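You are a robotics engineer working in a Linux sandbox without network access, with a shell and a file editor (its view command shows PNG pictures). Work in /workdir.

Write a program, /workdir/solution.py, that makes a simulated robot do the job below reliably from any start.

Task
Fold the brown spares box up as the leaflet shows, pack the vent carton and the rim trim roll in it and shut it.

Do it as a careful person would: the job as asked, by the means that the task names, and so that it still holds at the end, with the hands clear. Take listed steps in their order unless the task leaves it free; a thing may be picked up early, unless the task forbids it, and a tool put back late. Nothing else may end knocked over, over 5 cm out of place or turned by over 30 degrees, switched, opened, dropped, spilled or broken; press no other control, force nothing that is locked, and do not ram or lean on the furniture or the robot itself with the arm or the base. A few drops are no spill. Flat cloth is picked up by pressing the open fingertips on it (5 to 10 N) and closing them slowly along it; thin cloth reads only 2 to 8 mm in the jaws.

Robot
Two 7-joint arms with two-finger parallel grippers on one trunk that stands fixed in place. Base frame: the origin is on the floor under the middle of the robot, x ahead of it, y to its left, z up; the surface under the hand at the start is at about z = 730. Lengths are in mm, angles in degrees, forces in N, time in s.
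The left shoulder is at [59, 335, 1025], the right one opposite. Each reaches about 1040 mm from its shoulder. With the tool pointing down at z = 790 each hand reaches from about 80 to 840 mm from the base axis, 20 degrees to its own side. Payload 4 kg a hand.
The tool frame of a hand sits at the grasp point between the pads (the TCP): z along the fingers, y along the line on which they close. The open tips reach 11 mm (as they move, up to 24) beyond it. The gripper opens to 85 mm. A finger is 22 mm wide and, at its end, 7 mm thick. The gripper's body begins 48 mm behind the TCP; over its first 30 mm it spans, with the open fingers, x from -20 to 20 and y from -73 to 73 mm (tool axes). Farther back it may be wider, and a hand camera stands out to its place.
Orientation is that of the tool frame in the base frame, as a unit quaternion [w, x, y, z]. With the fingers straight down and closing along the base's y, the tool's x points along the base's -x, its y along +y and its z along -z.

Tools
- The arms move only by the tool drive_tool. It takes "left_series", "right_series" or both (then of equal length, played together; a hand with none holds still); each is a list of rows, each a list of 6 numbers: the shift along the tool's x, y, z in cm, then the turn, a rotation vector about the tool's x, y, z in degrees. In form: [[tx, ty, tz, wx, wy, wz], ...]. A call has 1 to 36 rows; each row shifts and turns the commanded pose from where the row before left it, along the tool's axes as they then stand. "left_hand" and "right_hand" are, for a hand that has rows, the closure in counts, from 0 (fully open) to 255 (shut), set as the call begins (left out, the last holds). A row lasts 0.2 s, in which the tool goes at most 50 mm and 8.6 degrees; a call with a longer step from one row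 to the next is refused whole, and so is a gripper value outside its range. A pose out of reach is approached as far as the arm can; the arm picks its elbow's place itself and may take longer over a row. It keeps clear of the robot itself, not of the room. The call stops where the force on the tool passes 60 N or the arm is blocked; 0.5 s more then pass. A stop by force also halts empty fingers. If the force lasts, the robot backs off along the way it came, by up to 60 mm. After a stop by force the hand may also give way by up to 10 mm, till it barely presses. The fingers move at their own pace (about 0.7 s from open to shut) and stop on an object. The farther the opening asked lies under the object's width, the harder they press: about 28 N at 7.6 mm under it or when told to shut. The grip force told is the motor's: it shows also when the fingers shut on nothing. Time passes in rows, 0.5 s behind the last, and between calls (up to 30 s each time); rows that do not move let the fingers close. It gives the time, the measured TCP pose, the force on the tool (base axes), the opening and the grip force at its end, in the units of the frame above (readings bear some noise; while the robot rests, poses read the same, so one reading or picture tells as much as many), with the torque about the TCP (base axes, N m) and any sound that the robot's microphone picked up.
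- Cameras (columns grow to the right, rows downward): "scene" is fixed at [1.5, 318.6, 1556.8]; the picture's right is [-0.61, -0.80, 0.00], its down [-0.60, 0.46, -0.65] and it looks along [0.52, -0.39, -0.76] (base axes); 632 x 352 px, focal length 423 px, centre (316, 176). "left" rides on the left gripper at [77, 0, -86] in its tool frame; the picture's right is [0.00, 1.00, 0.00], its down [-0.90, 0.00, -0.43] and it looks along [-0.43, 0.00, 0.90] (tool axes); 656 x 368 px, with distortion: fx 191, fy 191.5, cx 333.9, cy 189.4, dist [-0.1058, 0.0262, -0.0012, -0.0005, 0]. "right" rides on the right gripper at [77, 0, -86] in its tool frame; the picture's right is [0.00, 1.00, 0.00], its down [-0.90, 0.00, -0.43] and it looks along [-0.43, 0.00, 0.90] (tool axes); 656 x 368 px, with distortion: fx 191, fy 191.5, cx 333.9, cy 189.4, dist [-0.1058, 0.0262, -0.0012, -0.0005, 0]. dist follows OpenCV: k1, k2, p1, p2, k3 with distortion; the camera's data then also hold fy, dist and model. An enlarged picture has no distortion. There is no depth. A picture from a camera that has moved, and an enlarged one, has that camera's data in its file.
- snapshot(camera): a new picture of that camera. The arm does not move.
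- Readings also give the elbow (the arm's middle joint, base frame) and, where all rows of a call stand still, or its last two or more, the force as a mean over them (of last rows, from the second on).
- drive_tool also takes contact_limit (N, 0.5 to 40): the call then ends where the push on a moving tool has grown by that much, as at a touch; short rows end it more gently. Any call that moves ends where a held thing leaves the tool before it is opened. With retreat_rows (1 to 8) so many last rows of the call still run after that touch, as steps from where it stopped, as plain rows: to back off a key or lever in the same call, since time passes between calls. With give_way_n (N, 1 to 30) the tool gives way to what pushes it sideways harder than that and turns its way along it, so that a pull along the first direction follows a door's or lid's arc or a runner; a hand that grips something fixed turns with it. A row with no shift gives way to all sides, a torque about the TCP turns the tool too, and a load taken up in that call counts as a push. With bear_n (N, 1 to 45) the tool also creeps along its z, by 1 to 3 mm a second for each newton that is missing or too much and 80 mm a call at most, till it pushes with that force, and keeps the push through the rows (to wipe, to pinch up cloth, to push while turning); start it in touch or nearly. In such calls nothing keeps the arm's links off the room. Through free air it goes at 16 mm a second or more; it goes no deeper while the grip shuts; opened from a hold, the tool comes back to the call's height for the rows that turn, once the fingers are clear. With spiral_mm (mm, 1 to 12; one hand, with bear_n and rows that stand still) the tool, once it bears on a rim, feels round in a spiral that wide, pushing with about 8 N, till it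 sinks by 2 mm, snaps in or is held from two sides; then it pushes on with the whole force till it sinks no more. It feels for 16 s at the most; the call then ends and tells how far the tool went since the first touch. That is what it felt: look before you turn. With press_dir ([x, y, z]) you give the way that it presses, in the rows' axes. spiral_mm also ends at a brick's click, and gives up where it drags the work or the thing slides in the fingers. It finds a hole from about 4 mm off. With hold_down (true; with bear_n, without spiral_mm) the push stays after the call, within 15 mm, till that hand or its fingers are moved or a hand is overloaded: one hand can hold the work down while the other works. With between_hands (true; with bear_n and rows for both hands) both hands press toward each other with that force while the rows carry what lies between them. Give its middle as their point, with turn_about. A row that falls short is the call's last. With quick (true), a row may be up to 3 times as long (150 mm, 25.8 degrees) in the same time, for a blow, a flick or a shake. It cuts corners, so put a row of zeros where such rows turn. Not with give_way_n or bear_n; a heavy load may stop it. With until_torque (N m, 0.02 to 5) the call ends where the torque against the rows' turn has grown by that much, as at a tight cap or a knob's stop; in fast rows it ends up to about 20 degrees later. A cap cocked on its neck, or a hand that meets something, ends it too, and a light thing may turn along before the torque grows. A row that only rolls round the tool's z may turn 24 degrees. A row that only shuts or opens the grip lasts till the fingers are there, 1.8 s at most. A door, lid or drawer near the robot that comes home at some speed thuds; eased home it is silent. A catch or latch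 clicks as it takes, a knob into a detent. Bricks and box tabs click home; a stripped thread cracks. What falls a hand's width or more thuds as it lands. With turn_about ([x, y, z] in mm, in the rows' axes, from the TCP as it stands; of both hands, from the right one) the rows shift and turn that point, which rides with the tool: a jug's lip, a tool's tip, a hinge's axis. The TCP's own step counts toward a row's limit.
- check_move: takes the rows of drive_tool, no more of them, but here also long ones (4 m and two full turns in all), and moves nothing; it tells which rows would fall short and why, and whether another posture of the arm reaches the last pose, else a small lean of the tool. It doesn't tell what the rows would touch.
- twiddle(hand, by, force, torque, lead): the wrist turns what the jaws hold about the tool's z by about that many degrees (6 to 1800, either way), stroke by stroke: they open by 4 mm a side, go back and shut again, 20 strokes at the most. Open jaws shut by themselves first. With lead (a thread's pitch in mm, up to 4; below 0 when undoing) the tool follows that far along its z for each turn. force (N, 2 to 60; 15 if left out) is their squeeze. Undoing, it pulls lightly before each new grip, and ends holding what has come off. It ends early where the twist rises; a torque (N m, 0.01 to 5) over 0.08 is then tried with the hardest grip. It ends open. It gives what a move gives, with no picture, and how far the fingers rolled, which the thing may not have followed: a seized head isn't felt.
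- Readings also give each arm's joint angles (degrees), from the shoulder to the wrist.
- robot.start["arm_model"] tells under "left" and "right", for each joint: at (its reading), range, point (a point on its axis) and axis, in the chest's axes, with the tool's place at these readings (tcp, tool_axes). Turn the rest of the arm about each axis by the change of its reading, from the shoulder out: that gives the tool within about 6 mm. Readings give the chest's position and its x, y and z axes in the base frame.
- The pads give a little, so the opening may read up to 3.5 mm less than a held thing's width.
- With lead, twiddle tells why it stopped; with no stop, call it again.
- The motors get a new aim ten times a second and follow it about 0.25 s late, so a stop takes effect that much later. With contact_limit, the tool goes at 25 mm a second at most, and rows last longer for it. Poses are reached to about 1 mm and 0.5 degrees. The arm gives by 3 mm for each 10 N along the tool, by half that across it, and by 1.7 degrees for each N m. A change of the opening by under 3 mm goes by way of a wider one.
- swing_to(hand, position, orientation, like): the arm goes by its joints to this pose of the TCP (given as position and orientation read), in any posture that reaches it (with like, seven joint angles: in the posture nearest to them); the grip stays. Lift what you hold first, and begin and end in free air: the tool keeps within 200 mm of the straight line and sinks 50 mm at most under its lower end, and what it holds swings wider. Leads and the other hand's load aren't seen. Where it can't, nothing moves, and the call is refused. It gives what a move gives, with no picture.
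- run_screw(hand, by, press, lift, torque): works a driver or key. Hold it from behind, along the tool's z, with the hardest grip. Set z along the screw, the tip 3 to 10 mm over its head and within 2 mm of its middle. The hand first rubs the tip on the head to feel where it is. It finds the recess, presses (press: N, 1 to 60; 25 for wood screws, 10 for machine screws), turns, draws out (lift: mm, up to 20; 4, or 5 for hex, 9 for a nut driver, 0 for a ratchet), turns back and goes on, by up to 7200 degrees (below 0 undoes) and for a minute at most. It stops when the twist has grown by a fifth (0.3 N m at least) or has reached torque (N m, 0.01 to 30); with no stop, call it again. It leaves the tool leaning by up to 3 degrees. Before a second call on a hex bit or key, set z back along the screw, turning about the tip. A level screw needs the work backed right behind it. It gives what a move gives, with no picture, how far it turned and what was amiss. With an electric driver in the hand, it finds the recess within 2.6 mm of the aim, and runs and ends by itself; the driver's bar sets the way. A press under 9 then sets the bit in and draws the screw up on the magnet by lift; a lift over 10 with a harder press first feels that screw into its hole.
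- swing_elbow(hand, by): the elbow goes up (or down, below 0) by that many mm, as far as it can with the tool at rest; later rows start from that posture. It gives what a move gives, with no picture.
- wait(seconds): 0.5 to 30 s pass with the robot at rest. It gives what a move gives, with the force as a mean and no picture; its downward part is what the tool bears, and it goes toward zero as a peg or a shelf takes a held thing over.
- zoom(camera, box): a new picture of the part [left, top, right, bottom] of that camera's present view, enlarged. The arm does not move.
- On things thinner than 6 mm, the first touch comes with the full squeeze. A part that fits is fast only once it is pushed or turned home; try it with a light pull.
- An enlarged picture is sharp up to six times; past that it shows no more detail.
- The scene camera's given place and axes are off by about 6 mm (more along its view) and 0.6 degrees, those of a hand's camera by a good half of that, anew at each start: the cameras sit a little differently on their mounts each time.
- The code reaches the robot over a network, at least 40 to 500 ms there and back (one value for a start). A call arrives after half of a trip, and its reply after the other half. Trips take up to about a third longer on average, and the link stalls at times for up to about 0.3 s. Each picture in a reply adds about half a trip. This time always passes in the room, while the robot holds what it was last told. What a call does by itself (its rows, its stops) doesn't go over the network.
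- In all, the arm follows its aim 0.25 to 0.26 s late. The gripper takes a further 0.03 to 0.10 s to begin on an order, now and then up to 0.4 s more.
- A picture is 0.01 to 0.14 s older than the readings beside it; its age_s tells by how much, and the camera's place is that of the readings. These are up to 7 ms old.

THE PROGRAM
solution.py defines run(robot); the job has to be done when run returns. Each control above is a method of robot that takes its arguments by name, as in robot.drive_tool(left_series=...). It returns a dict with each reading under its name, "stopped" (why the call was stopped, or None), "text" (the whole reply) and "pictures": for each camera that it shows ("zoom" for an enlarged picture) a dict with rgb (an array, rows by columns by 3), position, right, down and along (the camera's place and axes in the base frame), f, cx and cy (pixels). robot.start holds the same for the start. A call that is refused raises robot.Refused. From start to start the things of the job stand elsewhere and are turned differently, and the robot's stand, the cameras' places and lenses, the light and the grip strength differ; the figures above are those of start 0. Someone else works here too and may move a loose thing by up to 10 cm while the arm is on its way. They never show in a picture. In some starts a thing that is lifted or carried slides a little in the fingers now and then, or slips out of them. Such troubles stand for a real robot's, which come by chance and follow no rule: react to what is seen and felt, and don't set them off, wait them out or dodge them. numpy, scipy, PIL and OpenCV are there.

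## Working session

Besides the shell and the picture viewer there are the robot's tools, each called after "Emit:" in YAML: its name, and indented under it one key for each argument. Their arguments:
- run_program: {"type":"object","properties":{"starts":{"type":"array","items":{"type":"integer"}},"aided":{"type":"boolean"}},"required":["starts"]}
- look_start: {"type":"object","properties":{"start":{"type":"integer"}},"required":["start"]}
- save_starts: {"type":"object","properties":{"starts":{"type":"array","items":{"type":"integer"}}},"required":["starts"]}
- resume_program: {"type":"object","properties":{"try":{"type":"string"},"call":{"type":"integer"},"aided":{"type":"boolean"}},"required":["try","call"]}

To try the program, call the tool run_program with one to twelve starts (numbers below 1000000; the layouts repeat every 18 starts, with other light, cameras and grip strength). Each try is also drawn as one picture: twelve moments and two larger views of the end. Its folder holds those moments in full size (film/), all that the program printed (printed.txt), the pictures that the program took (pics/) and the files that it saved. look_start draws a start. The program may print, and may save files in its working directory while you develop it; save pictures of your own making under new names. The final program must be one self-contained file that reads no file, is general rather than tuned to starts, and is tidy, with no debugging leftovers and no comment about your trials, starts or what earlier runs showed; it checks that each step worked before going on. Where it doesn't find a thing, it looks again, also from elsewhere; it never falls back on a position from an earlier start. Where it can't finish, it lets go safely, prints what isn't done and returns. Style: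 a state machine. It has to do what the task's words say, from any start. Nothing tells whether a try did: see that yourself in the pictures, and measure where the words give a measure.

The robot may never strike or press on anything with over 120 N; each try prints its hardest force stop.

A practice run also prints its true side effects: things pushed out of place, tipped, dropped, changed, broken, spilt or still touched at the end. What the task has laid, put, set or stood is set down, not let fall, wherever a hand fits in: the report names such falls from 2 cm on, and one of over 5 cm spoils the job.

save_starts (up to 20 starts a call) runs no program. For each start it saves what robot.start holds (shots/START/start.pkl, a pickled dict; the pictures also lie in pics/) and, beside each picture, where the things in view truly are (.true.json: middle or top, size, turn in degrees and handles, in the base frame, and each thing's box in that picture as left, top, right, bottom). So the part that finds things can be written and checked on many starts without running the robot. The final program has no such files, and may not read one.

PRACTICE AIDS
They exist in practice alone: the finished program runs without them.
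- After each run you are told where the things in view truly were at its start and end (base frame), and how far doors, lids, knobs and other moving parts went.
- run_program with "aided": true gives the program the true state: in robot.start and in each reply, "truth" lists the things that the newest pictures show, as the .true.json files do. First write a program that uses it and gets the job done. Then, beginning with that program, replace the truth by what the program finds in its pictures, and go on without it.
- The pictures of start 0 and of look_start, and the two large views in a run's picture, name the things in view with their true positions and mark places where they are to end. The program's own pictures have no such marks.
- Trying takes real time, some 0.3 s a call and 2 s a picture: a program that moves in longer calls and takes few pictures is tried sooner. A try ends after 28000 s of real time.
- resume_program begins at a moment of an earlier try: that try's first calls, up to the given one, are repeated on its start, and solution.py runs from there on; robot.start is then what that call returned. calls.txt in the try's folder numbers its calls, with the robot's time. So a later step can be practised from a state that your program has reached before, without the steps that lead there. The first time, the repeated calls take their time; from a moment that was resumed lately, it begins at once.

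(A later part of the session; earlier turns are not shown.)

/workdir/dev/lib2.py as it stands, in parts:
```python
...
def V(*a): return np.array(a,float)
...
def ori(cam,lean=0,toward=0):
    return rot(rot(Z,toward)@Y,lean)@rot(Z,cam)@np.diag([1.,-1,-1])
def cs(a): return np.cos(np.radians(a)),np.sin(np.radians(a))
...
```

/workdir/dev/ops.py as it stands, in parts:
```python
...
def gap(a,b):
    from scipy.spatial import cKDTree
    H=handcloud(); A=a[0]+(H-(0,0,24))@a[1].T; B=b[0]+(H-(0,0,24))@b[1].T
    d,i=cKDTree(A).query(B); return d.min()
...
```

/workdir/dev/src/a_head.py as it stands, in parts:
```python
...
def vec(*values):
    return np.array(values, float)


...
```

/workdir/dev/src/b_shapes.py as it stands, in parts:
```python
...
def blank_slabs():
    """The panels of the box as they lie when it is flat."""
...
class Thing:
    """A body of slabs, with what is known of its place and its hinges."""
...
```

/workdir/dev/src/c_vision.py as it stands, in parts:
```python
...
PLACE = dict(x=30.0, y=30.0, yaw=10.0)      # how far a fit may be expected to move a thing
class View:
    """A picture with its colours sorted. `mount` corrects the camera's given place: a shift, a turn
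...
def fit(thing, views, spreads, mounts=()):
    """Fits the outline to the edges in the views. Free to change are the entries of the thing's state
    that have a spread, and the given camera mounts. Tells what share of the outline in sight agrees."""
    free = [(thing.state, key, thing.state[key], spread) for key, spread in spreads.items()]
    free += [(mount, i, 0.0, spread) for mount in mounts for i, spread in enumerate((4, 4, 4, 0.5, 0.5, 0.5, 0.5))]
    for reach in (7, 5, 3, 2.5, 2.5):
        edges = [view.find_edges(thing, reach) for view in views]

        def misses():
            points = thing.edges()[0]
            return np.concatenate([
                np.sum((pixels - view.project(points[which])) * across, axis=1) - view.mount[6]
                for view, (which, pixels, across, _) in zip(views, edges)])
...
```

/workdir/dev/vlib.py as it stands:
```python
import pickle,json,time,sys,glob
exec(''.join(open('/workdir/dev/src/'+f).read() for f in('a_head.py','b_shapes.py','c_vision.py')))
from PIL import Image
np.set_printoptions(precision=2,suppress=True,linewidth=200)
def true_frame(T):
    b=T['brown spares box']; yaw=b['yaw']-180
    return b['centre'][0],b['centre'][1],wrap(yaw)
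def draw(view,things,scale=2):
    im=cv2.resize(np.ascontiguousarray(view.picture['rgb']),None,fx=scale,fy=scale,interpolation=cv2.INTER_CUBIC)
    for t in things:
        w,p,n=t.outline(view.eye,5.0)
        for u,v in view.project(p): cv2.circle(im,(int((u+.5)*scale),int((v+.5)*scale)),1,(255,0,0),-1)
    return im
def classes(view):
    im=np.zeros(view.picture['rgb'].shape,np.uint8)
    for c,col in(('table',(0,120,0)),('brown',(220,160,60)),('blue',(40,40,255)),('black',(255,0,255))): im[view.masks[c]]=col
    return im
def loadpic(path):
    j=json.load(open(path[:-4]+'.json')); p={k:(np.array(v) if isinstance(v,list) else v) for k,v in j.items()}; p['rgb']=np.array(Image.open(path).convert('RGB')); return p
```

View /workdir/m1.png

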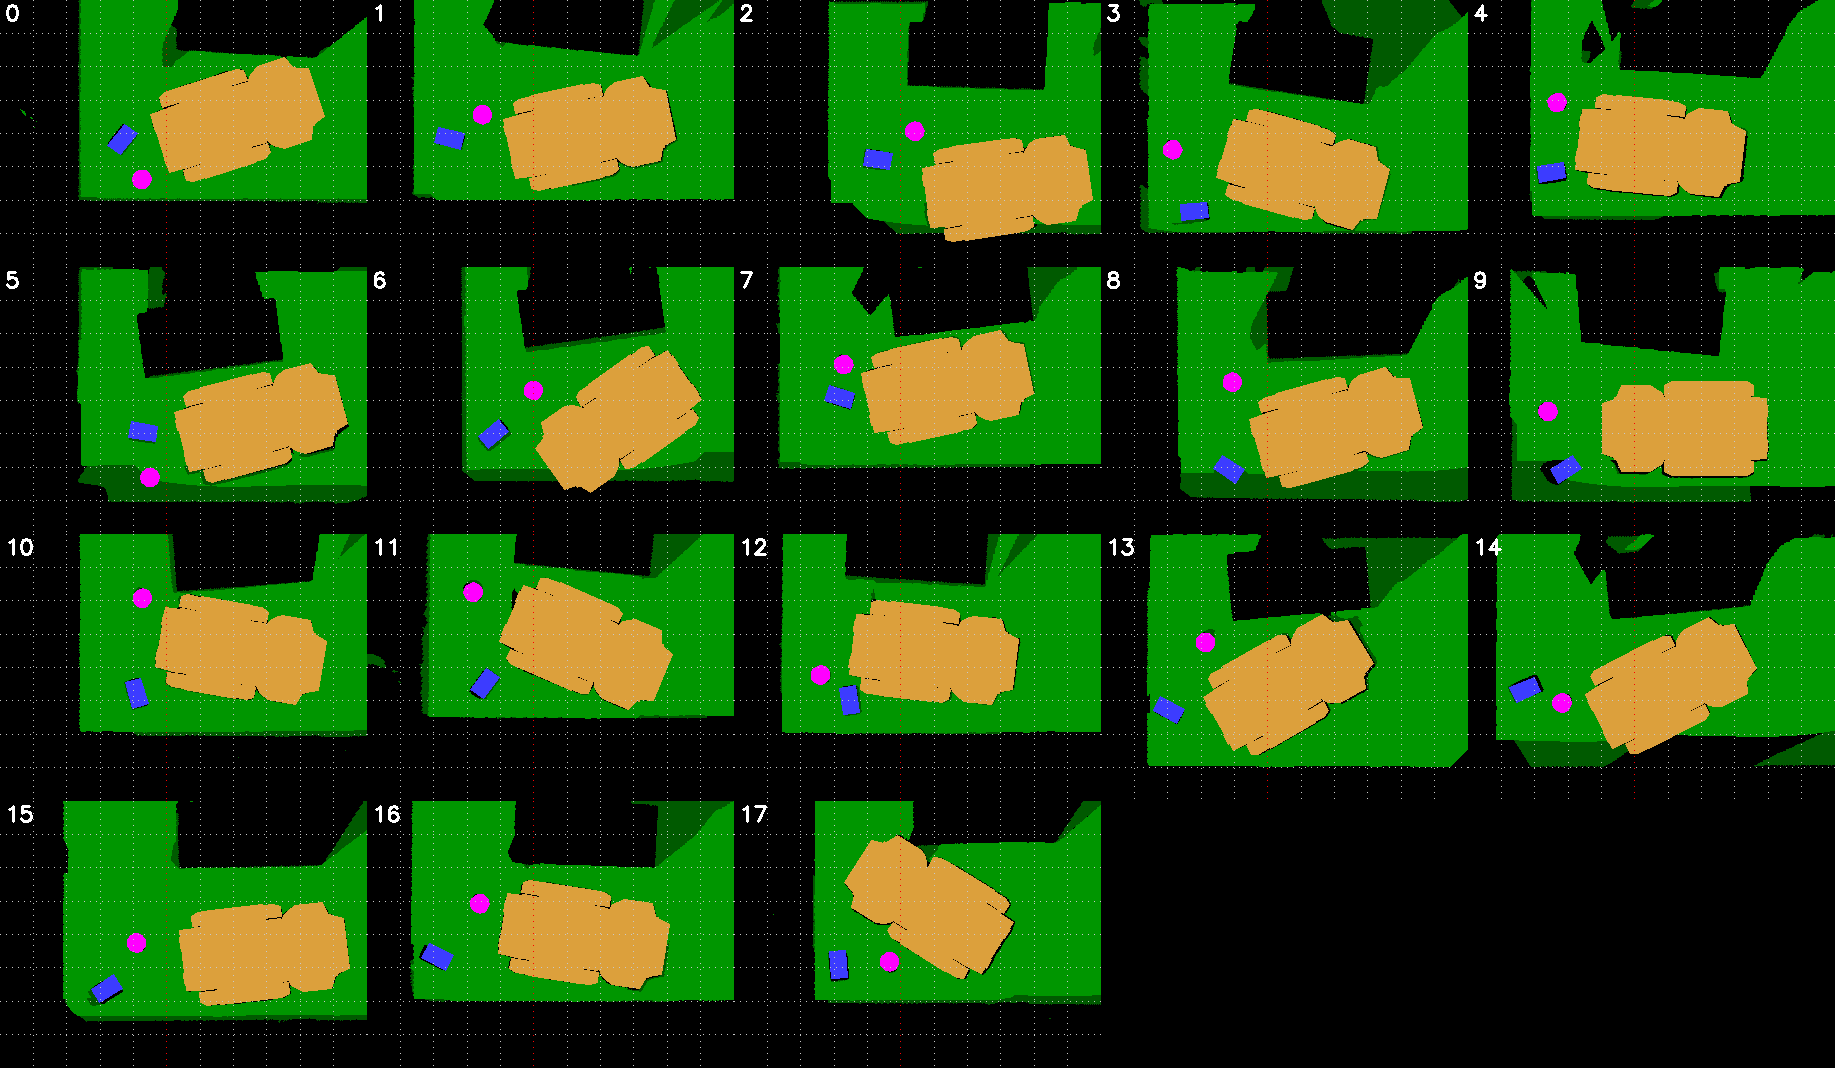

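```bash
cd /workdir; cat > dev/t5.py <<'E'
import os; os.chdir('/tmp')
exec(open('/workdir/dev/lib2.py').read()); exec(open('/workdir/dev/ops.py').read())
def sweep_gap(sx,hinge,L,top,fy,hold,Rh,Rf):
    g=[]
    for th in(0,45,90,120,top):
        c,s=cs(th); g.append(gap((V(*hold,3),Rh),(V(sx*(hinge+(L-7)*c+11),fy,(L-7)*s+2),Rf)))
    g.append(gap((V(*hold,3),Rh),(V(sx*(hinge+L),fy,80),Rf)))
    return np.array(g)
print('proven far',sweep_gap(1,96.5,45,143,0,(-50,6),ori(180,28,90),ori(0)),'wing',sweep_gap(1,92,36.5,180,-6,(-40,0),ori(180,28,90),ori(0)))
print('proven near',sweep_gap(-1,96.5,45,143,0,(50,6),ori(360,28,90),ori(180)))
for hx,hy,fy,lean in((55,15,-20,35),(60,15,-15,35),(70,15,-15,35),(70,20,-20,30),(70,20,-20,40),(70,10,-10,40)):
  for d in(0,15,30):
    print(hx,hy,fy,lean,d,'far',sweep_gap(1,96.5,45,143,fy,(-hx,hy),ori(180,lean,90),ori(180)),'near',sweep_gap(-1,96.5,45,143,fy,(hx,hy),ori(180-d,lean,90-d),ori(180)),'wing',sweep_gap(1,92,36.5,175,fy,(-hx,hy),ori(180,lean,90),ori(180)).min().round(),sweep_gap(-1,92,36.5,175,fy,(hx,hy),ori(180-d,lean,90-d),ori(180)).min().round())
E
python3 dev/t5.py; grep -h "" runs/01[2-5]_start4/log.txt | cut -c1-200 | grep -i "press\|rest\|preload\|dwell\|lift\|follow" | head -50
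```

```text
proven far [ 88.3  81.5  61.2  46.   35.8 101.9] wing [66.3 61.9 47.8 37.5 22.3 84.6]
proven near [ 88.3  81.5  61.2  46.   35.8 101.9]
55 15 -20 35 0 far [ 82.4  77.7  59.8  43.8  31.3 109. ] near [80.2 75.3 53.7 37.3 26.5 94.6] wing 19.0 24.0
55 15 -20 35 15 far [ 82.4  77.7  59.8  43.8  31.3 109. ] near [108.5  98.9  78.6  63.6  54.8 119.4] wing 19.0 53.0
55 15 -20 35 30 far [ 82.4  77.7  59.8  43.8  31.3 109. ] near [129.3 123.7 103.5  85.   70.8 144.9] wing 19.0 61.0
60 15 -15 35 0 far [ 81.4  79.9  62.3  45.   31.2 108. ] near [79.4 78.9 56.  38.3 26.1 96.6] wing 20.0 23.0
60 15 -15 35 15 far [ 81.4  79.9  62.3  45.   31.2 108. ] near [107.5 101.2  79.9  63.7  53.8 121.1] wing 20.0 51.0
60 15 -15 35 30 far [ 81.4  79.9  62.3  45.   31.2 108. ] near [133.6 127.6 107.   88.   73.7 145. ] wing 20.0 64.0
70 15 -15 35 0 far [ 88.1  85.4  70.5  52.3  38.1 112.8] near [ 86.2  88.2  65.   46.7  34.1 104.5] wing 28.0 31.0
70 15 -15 35 15 far [ 88.1  85.4  70.5  52.3  38.1 112.8] near [114.1 110.4  88.3  71.3  60.8 128.2] wing 28.0 58.0
70 15 -15 35 30 far [ 88.1  85.4  70.5  52.3  38.1 112.8] near [142.5 137.2 115.7  96.8  82.5 152.3] wing 28.0 73.0
70 20 -20 30 0 far [ 88.6  84.7  70.7  52.7  38.5 109.2] near [ 86.6  87.3  64.3  46.1  34.2 101. ] wing 29.0 32.0
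70 20 -20 30 15 far [ 88.6  84.7  70.7  52.7  38.5 109.2] near [113.3 108.7  86.3  69.7  60.  122.3] wing 29.0 58.0
70 20 -20 30 30 far [ 88.6  84.7  70.7  52.7  38.5 109.2] near [139.4 133.4 112.2  93.2  79.3 145. ] wing 29.0 70.0
70 20 -20 40 0 far [101.8  96.   77.2  61.1  48.9 124.8] near [100.3  94.3  73.8  57.5  46.7 115.3] wing 39.0 43.0
70 20 -20 40 15 far [101.8  96.   77.2  61.1  48.9 124.8] near [129.4 120.5 100.6  85.3  75.8 140.8] wing 39.0 73.0
70 20 -20 40 30 far [101.8  96.   77.2  61.1  48.9 124.8] near [150.9 144.6 123.7 105.2  91.6 168.4] wing 39.0 83.0
70 10 -10 40 0 far [ 87.5  86.3  70.6  52.5  38.2 116.5] near [ 86.1  89.   65.3  47.3  34.6 106.5] wing 28.0 29.0
70 10 -10 40 15 far [ 87.5  86.3  70.6  52.5  38.2 116.5] near [114.8 112.2  90.5  73.2  61.8 131.9] wing 28.0 58.0
70 10 -10 40 30 far [ 87.5  86.3  70.6  52.5  38.2 116.5] near [144.  140.7 118.8 100.5  86.2 159.3] wing 28.0 77.0
[15] t=23.6/22 press r tip [ 27.4  31.7 148.8] err [-44.2  21.7 151.8] F [-0.7 -0.3  0.9] w 0.0  box [0. 0. 1.] 174.0 0
[7] t=38/26 preload r tip [146.8  -0.    1.2] err [ 8.2 -0.1  2.2] F [11.1  0.9  0.3] w 0.2 FS=2 box [ 0.1 -1.   1. ] -0.2 0
[22] t=54/51 press r tip [67.5  0.1  4.5] err [-0.4  0.1  0.4] F [ 0.8  0.3 -0.5] w 0.2 FS=5 box [ 0.2 -2.   1. ] -0.2 0
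[23] t=57/54 rest r tip [134.6  -0.5  70.6] err [-0.4 -0.5  0.6] F [-0.2  0.4 -1.1] w 0.2 FS=5 box [ 0.2 -2.   1. ] -0.2 0
[7] t=35/29 preload r tip [152.5   0.9   0. ] err [11.4  0.7  4. ] F [14.6  2.5  0.5] w 0.1  box [ 0.1 -1.   1. ] -0.2 0
[8] t=36/31 lift r tip [148.5  -1.3  18. ] err [11.8 -1.4  3.5] F [16.   1.8  0.5] w 0.1 FS=24 box [-0.8 -2.1  1. ] -0.2 0
[9] t=38/33 rest r tip [163.1   0.2   1.1] err [0.6 0.3 0.1] F [-0.4  0.8 -0.5] w 0.1 FS=6 box [-0.8 -2.1  1. ] -0.2 0
[24] t=58/66 rest r tip [135.4   0.6  70. ] err [0.4 0.7 0. ] F [ 0.3 -0.4  0.6] w 0.1 FS=93 FFE=-40 FBE=-40 box [-0.8 -2.1  1. ] -0.2 0
[34] t=87/96 preload r tip [-149.5    1.4   -0.1] err [-8.7  1.4  3.9] F [-12.7  -1.2  10.6] w 0.1 FS=93 FFE=-40 FBE=-40 box [ 3.1 -0.7  1. ] -0.8 0
[35] t=88/98 lift r tip [-144.1   -0.5   11.2] err [-7.5 -0.4 -3.3] F [-10.2  -1.3  -2.9] w 0.1 NS=14 FS=93 FFE=-40 FBE=-40 box [ 7.3 -2.2  1. ] 0.2 0
[36] t=89/99 rest r tip [-162.3    0.2    0.2] err [ 0.2  0.2 -0.8] F [-0.3 -0.9 -0.1] w 0.1 FS=93 FFE=-40 FBE=-40 box [ 7.3 -2.2  1. ] 0.2 0
[51] t=109/126 rest r tip [-135.     0.5   69.8] err [-0.   0.5 -0.2] F [-0.5 -0.2 -0.1] w 0.1 FS=93 FFE=-40 FBE=-40 box [ 7.3 -2.2  1. ] 0.2 0
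[7] t=36/27 preload r tip [152.8   0.3   0. ] err [13.1 -2.7  6.1] F [15.8 -1.5  4.3] w 0.2  box [ 0.1 -1.   1. ] -0.2 0
[8] t=38/29 lift r tip [146.8  -0.   22.6] err [14.3 -2.1  5.6] F [18.7  1.6  5.5] w 0.2 FS=30 box [ 0.1 -1.   1. ] -0.2 0
[9] t=39/31 rest r tip [162.7   0.2   2.2] err [-0.   0.2  1.2] F [-0.1  0.6 -0.4] w 0.2 FS=10 box [ 0.1 -1.   1. ] -0.2 0
  follow [ 0.  -0.1  0. ]
[11] t=44/38 press 147.3 r tip [77.2  0.3 21.4] err [ 8.8  2.1 15.9] F [ 6.1 -0.6 23.1] w 0.2 FS=148 FFE=-30 FBE=-30 box [ 0.1 -0.9  1. ] -0.2 0
[12] t=45/40 press 160.1 r tip [73.3  0.2 14.3] err [ 7.8  2.  14.1] F [ 6.3 -1.1 20.9] w 0.2 FS=161 FFE=-78 FBE=-77 box [ 0.1 -0.9  1. ] -0.2 0
[13] t=47/43 rest r tip [142.7   0.5  75.3] err [0.1 0.5 0.3] F [ 0.1 -0.4  0.3] w 0.2 FS=84 FFE=-37 FBE=-37 box [ 0.1 -0.9  1. ] -0.2 0
[22] t=79/72 preload r tip [-152.1    0.2    0.2] err [-10.2   1.5   0.5] F [-15.9  -0.8   3.8] w 0.2 FS=84 FFE=-37 FBE=-37 box [0. 0. 1.] -0.0 0
[23] t=81/75 lift r tip [-145.6    0.1   23.8] err [-10.3   1.9   0.6] F [-16.8  -0.3   4.9] w 0.2 NS=32 FS=84 FFE=-37 FBE=-37 box [0. 0. 1.] -0.0 0
[24] t=82/77 rest r tip [-162.    -0.4    1.6] err [ 0.6 -0.3  0.6] F [ 0.1  0.8 -0.4] w 0.2 NS=10 FS=84 FFE=-37 FBE=-37 box [0. 0. 1.] -0.0 0
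  follow [-0.1 -0.1  0. ]
[26] t=87/84 press 148.7 r tip [-75.4   0.6  21.5] err [-3.  3. 11.] F [-8.4 -2.2 21.6] w 0.2 NS=149 FS=84 NFE=-32 FFE=-37 NBE=-32 FBE=-37 box [0.1 0.1 1. ] -0.0 0
[27] t=88/86 press 160.2 r tip [-72.    0.7  14.7] err [-2.   3.1  8.7] F [-4.1 -0.  16.3] w 0.2 NS=160 FS=84 NFE=-76 FFE=-37 NBE=-76 FBE=-37 box [0.1 0.1 1. ] -0.0 0
[28] t=90/90 rest r tip [-142.8   -0.5   76.1] err [-0.2 -0.5  1.1] F [ 0.6 -0.5  0.1] w 0.2 NS=84 FS=84 NFE=-36 FFE=-37 NBE=-36 FBE=-37 box [0.1 0.1 1. ] -0.0 0
[39] t=108/115 ear rest r tip [ -73.5 -109.6   85. ] err [-0.2  0.6  1. ] F [-1.  -0.6 -0.2] w 0.2 NS=82 FS=84 NFE=-36 FFE=-37 NBE=88 FBE=-37 box [ 0.1 -1.   1. ] -0.0 0
[47] t=122/138 ear rest r tip [  74.6 -109.6   83.1] err [ 1.   0.6 -0.9] F [ 0.1  0.5 -0.1] w 0.2 NS=82 FS=82 NFE=-36 FFE=-37 NBE=88 FBE=87 box [ 0.1 -1.   1. ] -0.0 0
```

```bash
cd /workdir; grep -v "^   " runs/020_start4/log.txt | cut -c1-190 | sed -n '1,40p'; awk '/^def run\(robot\)/{f=1} f' runs/021_start4/solution.py;  grep -v "^   KEY" runs/021_start4/log.txt | cut -c1-190 | head -24
```

```text
[7] t=168/15 preload l tip [  1.  181.5   0.1] err [1.7 8.5 1.2] F [ 1.2 11.3  4.6] w 0.1 NS=78 FS=78 NFE=84 FFE=89 NBE=87 FBE=87 box [0. 0. 1.] 0.2 0
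[8] t=169/18 crease l tip [  0.4 166.7  33.7] err [2.1 8.3 2.6] F [ 0.1 11.9  5.6] w 0.1 NS=78 FS=78 NFE=84 FFE=89 NBE=87 FBE=87 WT=25 IW=22 box [0. 0. 1.] 0.2 0
[9] t=170/20 rest l tip [  0.1 198.7   1.9] err [0.1 0.8 0.9] F [ 1.2  0.7 -0.1] w 0.1 NS=78 FS=78 NFE=84 FFE=89 NBE=87 FBE=87 WT=7 IW=5 box [0. 0. 1.] 0.2 0
  follow [-0.  -0.1  0. ]
[10] t=172/21 pre2 l tip [ -0.5 187.    2.8] err [-0.4  8.   1.6] F [-2.9 10.7  3.2] w 0.1 NS=78 FS=78 NFE=84 FFE=89 NBE=87 FBE=87 WT=8 IW=6 box [0.  0.1 1. ] 0.2 0
[11] t=174/23 sweep 27 l tip [  0.1 168.   36.3] err [0.3 5.3 1.7] F [-2.7  6.8  3.2] w 0.1 NS=78 FS=78 NFE=84 FFE=89 NBE=87 FBE=87 FW=6 WT=29 IW=22 box [ 0.1 -0.9  1. ] -0.8 0
[12] t=175/25 sweep 48 l tip [  0.3 145.   57. ] err [ 0.5  2.7 -0. ] F [-1.   4.1  0.5] w 0.1 NS=78 FS=78 NFE=84 FFE=89 NBE=87 FBE=87 FW=20 WT=41 IW=22 box [ 0.1 -0.9  1. ] -0.8 0
[13] t=176/27 sweep 62 l tip [  0.4 127.8  67.2] err [0.5 2.8 0.4] F [0.5 3.5 1.4] w 0.1 NS=78 FS=78 NFE=84 FFE=89 NBE=87 FBE=87 FW=34 WT=42 IW=21 box [ 0.1 -0.9  1. ] -0.8 0
[14] t=177/28 sweep 76 l tip [  0.3 108.2  71.7] err [0.4 2.1 0.4] F [-0.4  1.9  2.7] w 0.1 NS=78 FS=78 NFE=84 FFE=89 NBE=87 FBE=87 FW=46 WT=46 IW=21 box [ 0.1 -0.9  1. ] -0.8 0
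[15] t=178/29 sweep 90 l tip [ 0.2 87.  72.4] err [ 0.5 -0.   1.3] F [-0.6  1.2  3.2] w 0.1 NS=78 FS=78 NFE=84 FFE=89 NBE=87 FBE=87 FW=61 WT=48 IW=21 box [ 0.1 -0.9  1. ] -0.8 0
[17] t=180/33 top 60 l tip [ 0.6 68.  75.6] err [0.6 0.  0.8] F [-0.9  0.9  1.7] w 0.1 NS=78 FS=78 NFE=87 FFE=89 NBE=87 FBE=87 FW=79 WT=41 IW=16 box [ 0.1 -0.9  1. ] -0.8 0
[18] t=181/34 top 45 l tip [ 1.3 62.  72.2] err [1.3 0.5 2.3] F [0.5 1.6 2.8] w 0.1 NS=78 FS=78 NFE=88 FFE=89 NBE=87 FBE=87 FW=83 WT=43 IW=16 box [ 0.1 -0.9  1. ] -0.8 0
[19] t=182/36 top 30 l tip [ 1.4 56.3 66.9] err [ 1.3 -0.3  3.4] F [-0.3 -0.1  5.9] w 0.1 NS=79 FS=79 NFE=92 FFE=93 NBE=87 FBE=87 FW=85 WT=48 IW=20 box [ 0.1 -0.9  1. ] -0.8 0
[20] t=182/37 top 15 l tip [ 1.2 52.5 60.2] err [ 1.1 -0.8  4.2] F [-0.2 -0.8  6.7] w 0.1 NS=81 FS=81 NFE=95 FFE=96 NBE=87 FBE=87 FW=86 WT=56 IW=22 box [ 0.1 -0.9  1. ] -0.8 0
TOP DONE 21
[22] t=184/41 opened l tip [ 1.3 73.3 59. ] err [ 1.2 -2.1  3. ] F [-0.8 -1.6  3.8] w 45.3 NS=82 FS=82 NFE=96 FFE=98 NBE=87 FBE=87 FW=89 WT=56 IW=19 box [ 0.1 -0.9  1. ] -0.8 0
[24] t=186/43 down 48 l tip [ 1.3 66.1 51.7] err [ 1.2 -1.3  3.7] F [-0.7 -0.3  5.8] w 46.2 NS=83 FS=83 NFE=98 FFE=100 NBE=87 FBE=87 FW=91 WT=58 IW=27 box [ 0.1 -0.9  1. ] -0.8 0
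[25] t=187/45 down 40 l tip [ 1.2 64.4 44.5] err [ 1.1 -2.8  4.5] F [-1.5 -1.2  7. ] w 47.0 NS=85 FS=86 NFE=98 FFE=99 NBE=87 FBE=87 FW=91 WT=65 IW=30 box [ 0.1 -0.9  1. ] -0.8 0
[26] t=188/47 down 30 l tip [ 1.2 66.3 32.2] err [ 1.1 -1.   2.2] F [-1.5 -0.2  3.3] w 46.9 NS=89 FS=89 NFE=94 FFE=94 NBE=87 FBE=87 FW=91 WT=87 IW=29 box [0.  0.1 1. ] -0.8 0
[27] t=189/48 down 20 l tip [ 1.5 65.5 23.7] err [ 1.4 -1.9  3.7] F [ 0.2 -1.3  5.9] w 47.5 NS=90 FS=90 NFE=93 FFE=93 NBE=87 FBE=87 FW=91 WT=98 IW=29 box [0.  0.1 1. ] -0.8 0
[28] t=191/51 down 10 l tip [ 1.7 64.3 13.4] err [ 1.6 -3.   3.4] F [-0.4 -2.2  5.7] w 49.1 NS=90 FS=90 NFE=92 FFE=92 NBE=87 FBE=87 FW=91 WT=98 IW=42 box [0.  0.1 1. ] -0.8 0
[30] t=192/55 close 36 l tip [ 1.9 65.8 10.1] err [ 1.7 -0.2  3.6] F [0.6 1.4 5.4] w 36.8 NS=90 FS=90 NFE=91 FFE=91 NBE=87 FBE=87 FW=91 WT=98 IW=52 box [0.  0.1 1. ] -0.8 0
3.3
[31] t=194/56 close 28 l tip [ 0.2 68.1  5.5] err [ 0.4 -2.  -1. ] F [ 0.5 -3.6 -0.3] w 38.1 NS=89 FS=89 NFE=89 FFE=89 NBE=87 FBE=87 FW=84 WT=51 IW=89 box [0.  0.1 1. ] -0.8 0
19.6
[32] t=195/59 close 20 l tip [ 1.  74.7  6.5] err [0.9 0.7 0. ] F [-0.7  0.1 -0.1] w 21.2 NS=88 FS=88 NFE=90 FFE=90 NBE=87 FBE=87 FW=88 WT=74 IW=90 box [-0.1  2.1  1. ] 0.2 0
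1.4
[33] t=197/61 close 14 l tip [ 1.  76.9  7.1] err [1.  0.  0.6] F [ 0.1 -2.3  0.5] w 16.4 NS=88 FS=88 NFE=90 FFE=90 NBE=87 FBE=87 FW=89 WT=75 IW=96 box [-0.1  2.1  1. ] 0.2 0
7.0
[34] t=199/63 close 8 l tip [ 1.  79.1  7.3] err [0.9 0.2 0.8] F [ 2.4 -2.4  0.5] w 11.5 NS=88 FS=88 NFE=90 FFE=90 NBE=87 FBE=87 FW=90 WT=70 IW=107 box [-0.1  2.1  1. ] 0.2 0
9.5
[35] t=200/66 close 0 l tip [ 1.  80.4  7.4] err [0.9 1.4 0.9] F [ 2.1 -1.   1.7] w 9.3 NS=88 FS=88 NFE=90 FFE=90 NBE=87 FBE=87 FW=90 WT=71 IW=110 box [-0.1  2.1  1. ] 0.2 0
24.9
[38] t=205/74 released l tip [ 0.7 78.1 99.7] err [ 0.6  0.1 -0.3] F [ 0.6 -0.2 -0.4] w 40.7 NS=88 FS=88 NFE=90 FFE=90 NBE=87 FBE=87 FW=90 WT=76 IW=103 box [-0.1  2.1  1. ] 0.2 0
[42] t=210/81 end l tip [ -0.9 201.1 149.9] err [-0.9  1.2 -0.1] F [ 0.9 -0.7  0.4] w 40.7 NS=88? FS=88? NFE=90 FFE=90 NBE=87 FBE=87 FW=90 WT=76 IW=102 box [-4.   0.7  1. ] 0.2 0
def run(robot):
    b=begin(robot)
    h='left';R=ori(180); b.swing(h,(0,78,100),R); b.mv(h,(0,78.3,55),grip=255)
    for z in(48,44,40,36):
        b.mv(h,(0,78.3,z),step=4); b.rep('press top',h)
    b.mv(h,(0,78.3,100)); b.rep('released',h); b.zoomat((-50,75,10),150,'left')
    b.mv(h,(0,100,150)); b.frame()
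    b.swing('left',(-40,-150,150),ori(180,28,90)); b.swing('right',(150,-215,120),ori(0))
    hold(b,'left',(-40,-209),180,90,push=(8,0))
    fold(b,'right',(92,-215),(1,0),36.5,ori(0),135,Fpress=4)
    unhold(b)
    b.run({'left':[b.T((0,-80,150),ori(180,28,90))],'right':[b.T((0,-320,150),ori(0))]})
    b.swing('left',(40,-100,150),ori(360,28,90)); b.swing('right',(-150,-260,150),ori(180)); b.frame()
    hold(b,'left',(40,-209),360,90,push=(-8,0))
    fold(b,'right',(-92,-215),(-1,0),36.5,ori(180),135,Fpress=4,dwell=25)
    b.call('wait',seconds=10); b.rep('later','right')
    unhold(b)
[7] t=215/77 press top l tip [ 1.1 79.  48.9] err [1.  0.8 0.9] F [1.  0.2 1.8] w 0.1 NS=89 FS=89 NFE=90 FFE=90? NBE=87 FBE=87 FW=90 WT=79 IW=100 box [0. 0. 1.] 0.0 0
   TEXT heard: click, click
[8] t=216/78 press top l tip [ 1.1 78.8 48.5] err [0.9 0.6 4.5] F [0.5 1.9 7.9] w 0.1 NS=89 FS=89 NFE=90 FFE=90? NBE=87 FBE=87 FW=90 WT=81 IW=98 box [0. 0. 1.] 0.0 0
[9] t=217/79 press top l tip [ 1.1 78.1 48.2] err [ 1.  -0.1  8.2] F [-2.   1.  15.5] w 0.1 NS=89 FS=89 NFE=91 FFE=90? NBE=87 FBE=87 FW=90 WT=81 IW=98 box [0. 0. 1.] 0.0 0
[10] t=218/81 press top l tip [ 1.1 77.8 47.8] err [ 0.9 -0.4 11.8] F [-2.6  2.1 24.5] w 0.1 NS=89 FS=89 NFE=91 FFE=90? NBE=87 FBE=87 FW=91 WT=84 IW=95 box [0. 0. 1.] 0.0 0
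[11] t=219/82 released l tip [ -1.1  78.3 100. ] err [-1.2  0.1  0. ] F [-0.1 -0.   0.3] w 0.1 NS=89 FS=89 NFE=90 FFE=90? NBE=87 FBE=87? FW=89 WT=85 IW=94 box [0. 0. 1.] 0.0 0
[18] t=238/100 hold l tip [ -39.9 -208.8    3.1] err [-1.3 -9.4 26.5] F [-7.1  0.3 38.1] w 0.1 NS=89 FS=89 NFE=90 FFE=90? NBE=87 FBE=87 FW=89? WT=85? IW=94 box [0. 0. 2.] 0.0 0
[21] t=244/107 preload r tip [ 138.2 -215.     0.2] err [10.  -0.6  5.9] F [13.7 -0.7  6.2] w 0.0 NS=89 FS=89 NFE=90 FFE=90? NBE=87 FBE=87 FW=89? WT=85? IW=94 box [0. 0. 2.] 0.0 0
[22] t=245/110 lift r tip [ 134.  -214.8   18. ] err [11.6 -0.1  5. ] F [18.2  0.6  3.6] w 0.0 NS=89 FS=89 NFE=90 FFE=90? NBE=87 FBE=87 FW=89? WT=85? IW=94 FWg=29 box [0. 0. 2.] 0.0 0
[23] t=246/111 rest r tip [ 149.8 -215.6    2.1] err [ 0.3 -0.6  1.1] F [-0.1 -0.9 -0.5] w 0.0 NS=89 FS=89 NFE=90 FFE=90? NBE=87 FBE=87 FW=89? WT=85? IW=94 FWg=9 box [0. 0. 2.] 0.0 0
  follow [-0.1 -0.   0. ]
[24] t=250/116 sweep r tip [  81.5 -214.8   20.5] err [1.6 0.3 2. ] F [2.9 0.9 3.2] w 0.0 NS=89 FS=89 NFE=90 FFE=90? NBE=87 FBE=87 FW=89? WT=85? IW=94 FWg=139 box [0.1 0.  2. ] 0.0 0
[25] t=250/118 press 139.1 r tip [  81.6 -214.8   20.6] err [1.4 0.4 0.6] F [ 2.5 -0.2  2.9] w 0.0 NS=89 FS=89 NFE=90 FFE=90? NBE=87 FBE=87 FW=89? WT=85? IW=94 FWg=139 box [0.1 0.  2. ] 0.0 
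[26] t=252/121 rest r tip [ 129.5 -216.3   74.1] err [-0.1 -1.3 -0.9] F [-0.7 -0.3  0.2] w 0.0 NS=89 FS=89 NFE=90 FFE=90? NBE=87 FBE=87 FW=89? WT=85? IW=94 FWg=74 box [0.1 0.  2. ] 0.0 0
[32] t=279/147 hold l tip [  39.4 -209.4    3.4] err [13.9 -6.2 32.7] F [ 7.7  0.8 38.6] w 0.1 NS=89 FS=89 NFE=90? FFE=90? NBE=87 FBE=87 FW=89 WT=85 IW=94 FWg=74 box [0. 0. 2.] 0.2 0
[35] t=284/154 preload r tip [-140.6 -215.5    0.1] err [-10.   -0.9   0.1] F [-19.9   1.4   4.7] w 0.0 NS=89 FS=89 NFE=90? FFE=90? NBE=87 FBE=87 FW=89 WT=85 IW=94 FWg=74 box [0. 0. 2.] 0.2 
[36] t=286/156 lift r tip [-136.2 -215.6   18.2] err [-10.7  -0.7  -0.7] F [-18.5   1.7   4.4] w 0.0 NS=89 FS=89 NFE=90? FFE=90? NBE=87 FBE=87 FW=89 WT=85 IW=94 NW=29 FWg=74 box [0. 0. 2.] 0
[37] t=287/158 rest r tip [-149.3 -215.6    0.8] err [ 0.2 -0.6 -0.2] F [ 0.6 -0.2 -0.3] w 0.0 NS=89 FS=89 NFE=90? FFE=90? NBE=87 FBE=87 FW=89 WT=85 IW=94 NW=9 FWg=74 box [0. 0. 2.] 0.2 0
  follow [-0.   0.1  0. ]
[38] t=291/163 sweep r tip [ -81.8 -215.5   20.6] err [-1.  -0.4  0.6] F [-3.9 -0.4  1. ] w 0.0 NS=89 FS=89 NFE=90? FFE=90? NBE=87 FBE=87 FW=89 WT=85 IW=94 NW=141 FWg=74 box [ 0.  -0.1  2. ]
[39] t=292/165 press 136.0 r tip [ -82.  -215.7   22.3] err [-0.7 -0.5  0.8] F [-3.   1.   0.4] w 0.0 NS=89 FS=89 NFE=90? FFE=90? NBE=87 FBE=87 FW=89 WT=85 IW=94 NW=138 FWg=74 box [ 0.  -0.1
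[40] t=317/189 dwell r tip [ -81.7 -215.9   21.9] err [-0.4 -0.7  0.4] F [-3.1  0.6  1.8] w 0.0 NS=89 FS=89 NFE=90? FFE=90? NBE=87 FBE=87 FW=89 WT=86 IW=94 NW=140 FWg=74 box [ 0.  -0.1  2. ]
[41] t=319/192 rest r tip [-128.2 -215.5   74.4] err [ 1.1 -0.5 -0.6] F [ 0.1 -0.3 -0.5] w 0.0 NS=89 FS=89 NFE=90? FFE=90? NBE=87 FBE=87 FW=89 WT=86 IW=94 NW=82 FWg=74 box [ 0.  -0.1  2. ] 0
[42] t=330/202 later r tip [-128.  -215.5   74.1] err [ 1.4 -0.5 -0.9] F [ 0.  -0.1  0. ] w 0.0 NS=89 FS=89 NFE=90? FFE=90? NBE=87 FBE=87 FW=89 WT=86 IW=94 NW=82 FWg=74 box [ 0.  -0.1  2. ] 
```

```bash
cd /workdir; python3 - <<'E'
p='dev/src/c_vision.py'; s=open(p).read()
s=s.replace("enumerate((4, 4, 4, 0.5, 0.5, 0.5, 0.5))","enumerate((4, 4, 8, 0.5, 0.5, 0.5, 0.5))")
open(p,'w').write(s)
E
cat > dev/t6.py <<'E'
exec(open('/workdir/dev/vlib.py').read())
for s in(6,9,12):
    D=pickle.load(open(f'/workdir/runs/031_start{s}/views.pkl','rb')); T=D[-1][3]
    for sub in([0,1,2,3,4,5,6,7],[2,3,4,5],[2,3,6,7],[0,1,2,3,4,5],[0,1,2,3],[0,1,4,5]):
        M={'left':np.zeros(7),'right':np.zeros(7)}
        V=[View(p,M[h]) for tag,h,p,_ in D]
        b=Thing('brown',blank_slabs(),8); b.state.update(zip(('x','y','yaw'),true_frame(T))); b.state['x']+=3; b.state['y']-=4
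        for i in range(2): q=fit(b,[V[i] for i in sub],PLACE,M.values())
        out=[]
        for v in V[2:4]: fit(b,[v],PLACE); out.append(vec(*(b.state[k] for k in('x','y','yaw'))))
        print(s,sub,round(q,2),*out,M['left'],M['right'])
E
python3 dev/t6.py
```

```text
6 [0, 1, 2, 3, 4, 5, 6, 7] 0.96 [ 476.29 -307.15 -145.32] [ 476.32 -307.26 -145.32] [ 3.74  5.33 -7.3   0.15  0.13 -0.55  0.5 ] [ 4.01  1.68  1.07 -0.07  0.1  -0.03  0.66]
6 [2, 3, 4, 5] 0.97 [ 476.32 -307.34 -145.29] [ 476.36 -307.44 -145.34] [ 3.92  5.06 -7.99  0.2   0.14 -0.51  0.68] [ 5.12  2.52  0.62 -0.18  0.27  0.01  0.66]
6 [2, 3, 6, 7] 0.96 [ 476.52 -307.32 -145.33] [ 476.57 -307.42 -145.34] [ 3.77  5.2  -7.93  0.22  0.15 -0.56  0.7 ] [ 4.1   1.34  1.32 -0.04  0.14 -0.06  0.66]
6 [0, 1, 2, 3, 4, 5] 0.95 [ 476.08 -307.1  -145.21] [ 476.22 -307.26 -145.23] [ 4.12  5.57 -7.27  0.05  0.12 -0.45  0.51] [ 4.52  2.55  1.13 -0.18  0.13  0.07  0.64]
6 [0, 1, 2, 3] 0.95 [ 476.64 -310.87 -144.87] [ 476.66 -310.84 -144.87] [ 0.52  3.03 -8.34  0.05 -0.01 -0.13  0.5 ] [1.29 0.17 0.4  0.05 0.01 0.39 0.66]
6 [0, 1, 4, 5] 0.96 [ 475.75 -306.92 -145.18] [ 476.2  -307.66 -145.31] [ 4.87  5.86 -7.37 -0.02  0.15 -0.41  0.57] [ 2.96  2.14  0.36 -0.12 -0.02 -0.03  0.7 ]
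9 [0, 1, 2, 3, 4, 5, 6, 7] 0.97 [ 417.05 -218.24 -179.55] [ 417.15 -218.58 -179.54] [ 2.59  2.25 -4.16  0.07 -0.16  0.12  0.28] [-3.12  1.35  8.62 -0.07 -0.06  0.09  0.16]
9 [2, 3, 4, 5] 0.98 [ 417.1  -218.31 -179.56] [ 417.19 -218.59 -179.56] [ 1.29  2.94 -5.27  0.05 -0.32  0.05  0.51] [-2.94  1.51  7.65 -0.03  0.01  0.11  0.41]
9 [2, 3, 6, 7] 0.98 [ 417.22 -218.29 -179.57] [ 417.25 -218.48 -179.55] [ 2.49  1.35 -4.67  0.25 -0.16  0.1   0.42] [-2.73  0.68  8.3   0.06 -0.03  0.09  0.2 ]
9 [0, 1, 2, 3, 4, 5] 0.97 [ 417.09 -218.34 -179.49] [ 417.27 -218.59 -179.49] [ 2.06  2.85 -4.27 -0.02 -0.23  0.15  0.26] [-3.19  2.04  9.05 -0.16 -0.09  0.14  0.13]
9 [0, 1, 2, 3] 0.96 [ 414.77 -218.34 -179.58] [ 414.76 -218.23 -179.57] [ 2.31  0.42 -4.38  0.01 -0.15  0.08  0.15] [-2.32 -0.84  8.05 -0.11 -0.03  0.08  0.05]
9 [0, 1, 4, 5] 0.97 [ 416.56 -218.04 -179.4 ] [ 416.74 -218.33 -179.29] [ 2.32  2.28 -5.45  0.02 -0.27  0.24  0.3 ] [-3.8   1.88  8.38 -0.1  -0.22  0.28  0.2 ]
12 [0, 1, 2, 3, 4, 5, 6, 7] 0.97 [549.09 -31.39  -6.93] [549.12 -31.12  -6.97] [ 2.11  0.52  0.33  0.23 -0.28  0.09  0.44] [ 0.98  0.36 -5.93  0.45 -0.29 -0.13  0.46]
12 [2, 3, 4, 5] 0.98 [548.74 -31.09  -6.93] [548.79 -31.02  -6.94] [ 1.05  1.56 -0.46  0.09 -0.44 -0.    0.41] [-0.54  0.77 -4.71  0.29 -0.49 -0.19  0.33]
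12 [2, 3, 6, 7] 0.98 [548.94 -31.31  -6.97] [549.04 -31.2   -7.04] [ 2.24  0.58  0.67  0.19 -0.24  0.05  0.38] [ 1.12  0.98 -5.66  0.31 -0.24 -0.18  0.4 ]
12 [0, 1, 2, 3, 4, 5] 0.97 [548.77 -31.16  -6.86] [548.88 -31.01  -6.88] [ 1.06  0.55 -1.31  0.26 -0.48  0.06  0.54] [-0.34 -0.25 -5.36  0.51 -0.48 -0.12  0.42]
12 [0, 1, 2, 3] 0.96 [548.84 -32.74  -6.91] [548.83 -32.74  -6.91] [-0.17  0.81 -1.07  0.26 -0.43  0.03  0.56] [-2.02 -0.12 -5.42  0.51 -0.47 -0.14  0.41]
12 [0, 1, 4, 5] 0.97 [548.8  -31.03  -6.89] [548.98 -31.39  -6.9 ] [ 2.08  1.46 -0.83  0.12 -0.38  0.06  0.54] [-1.35  0.62 -4.28  0.34 -0.56 -0.17  0.32]
```

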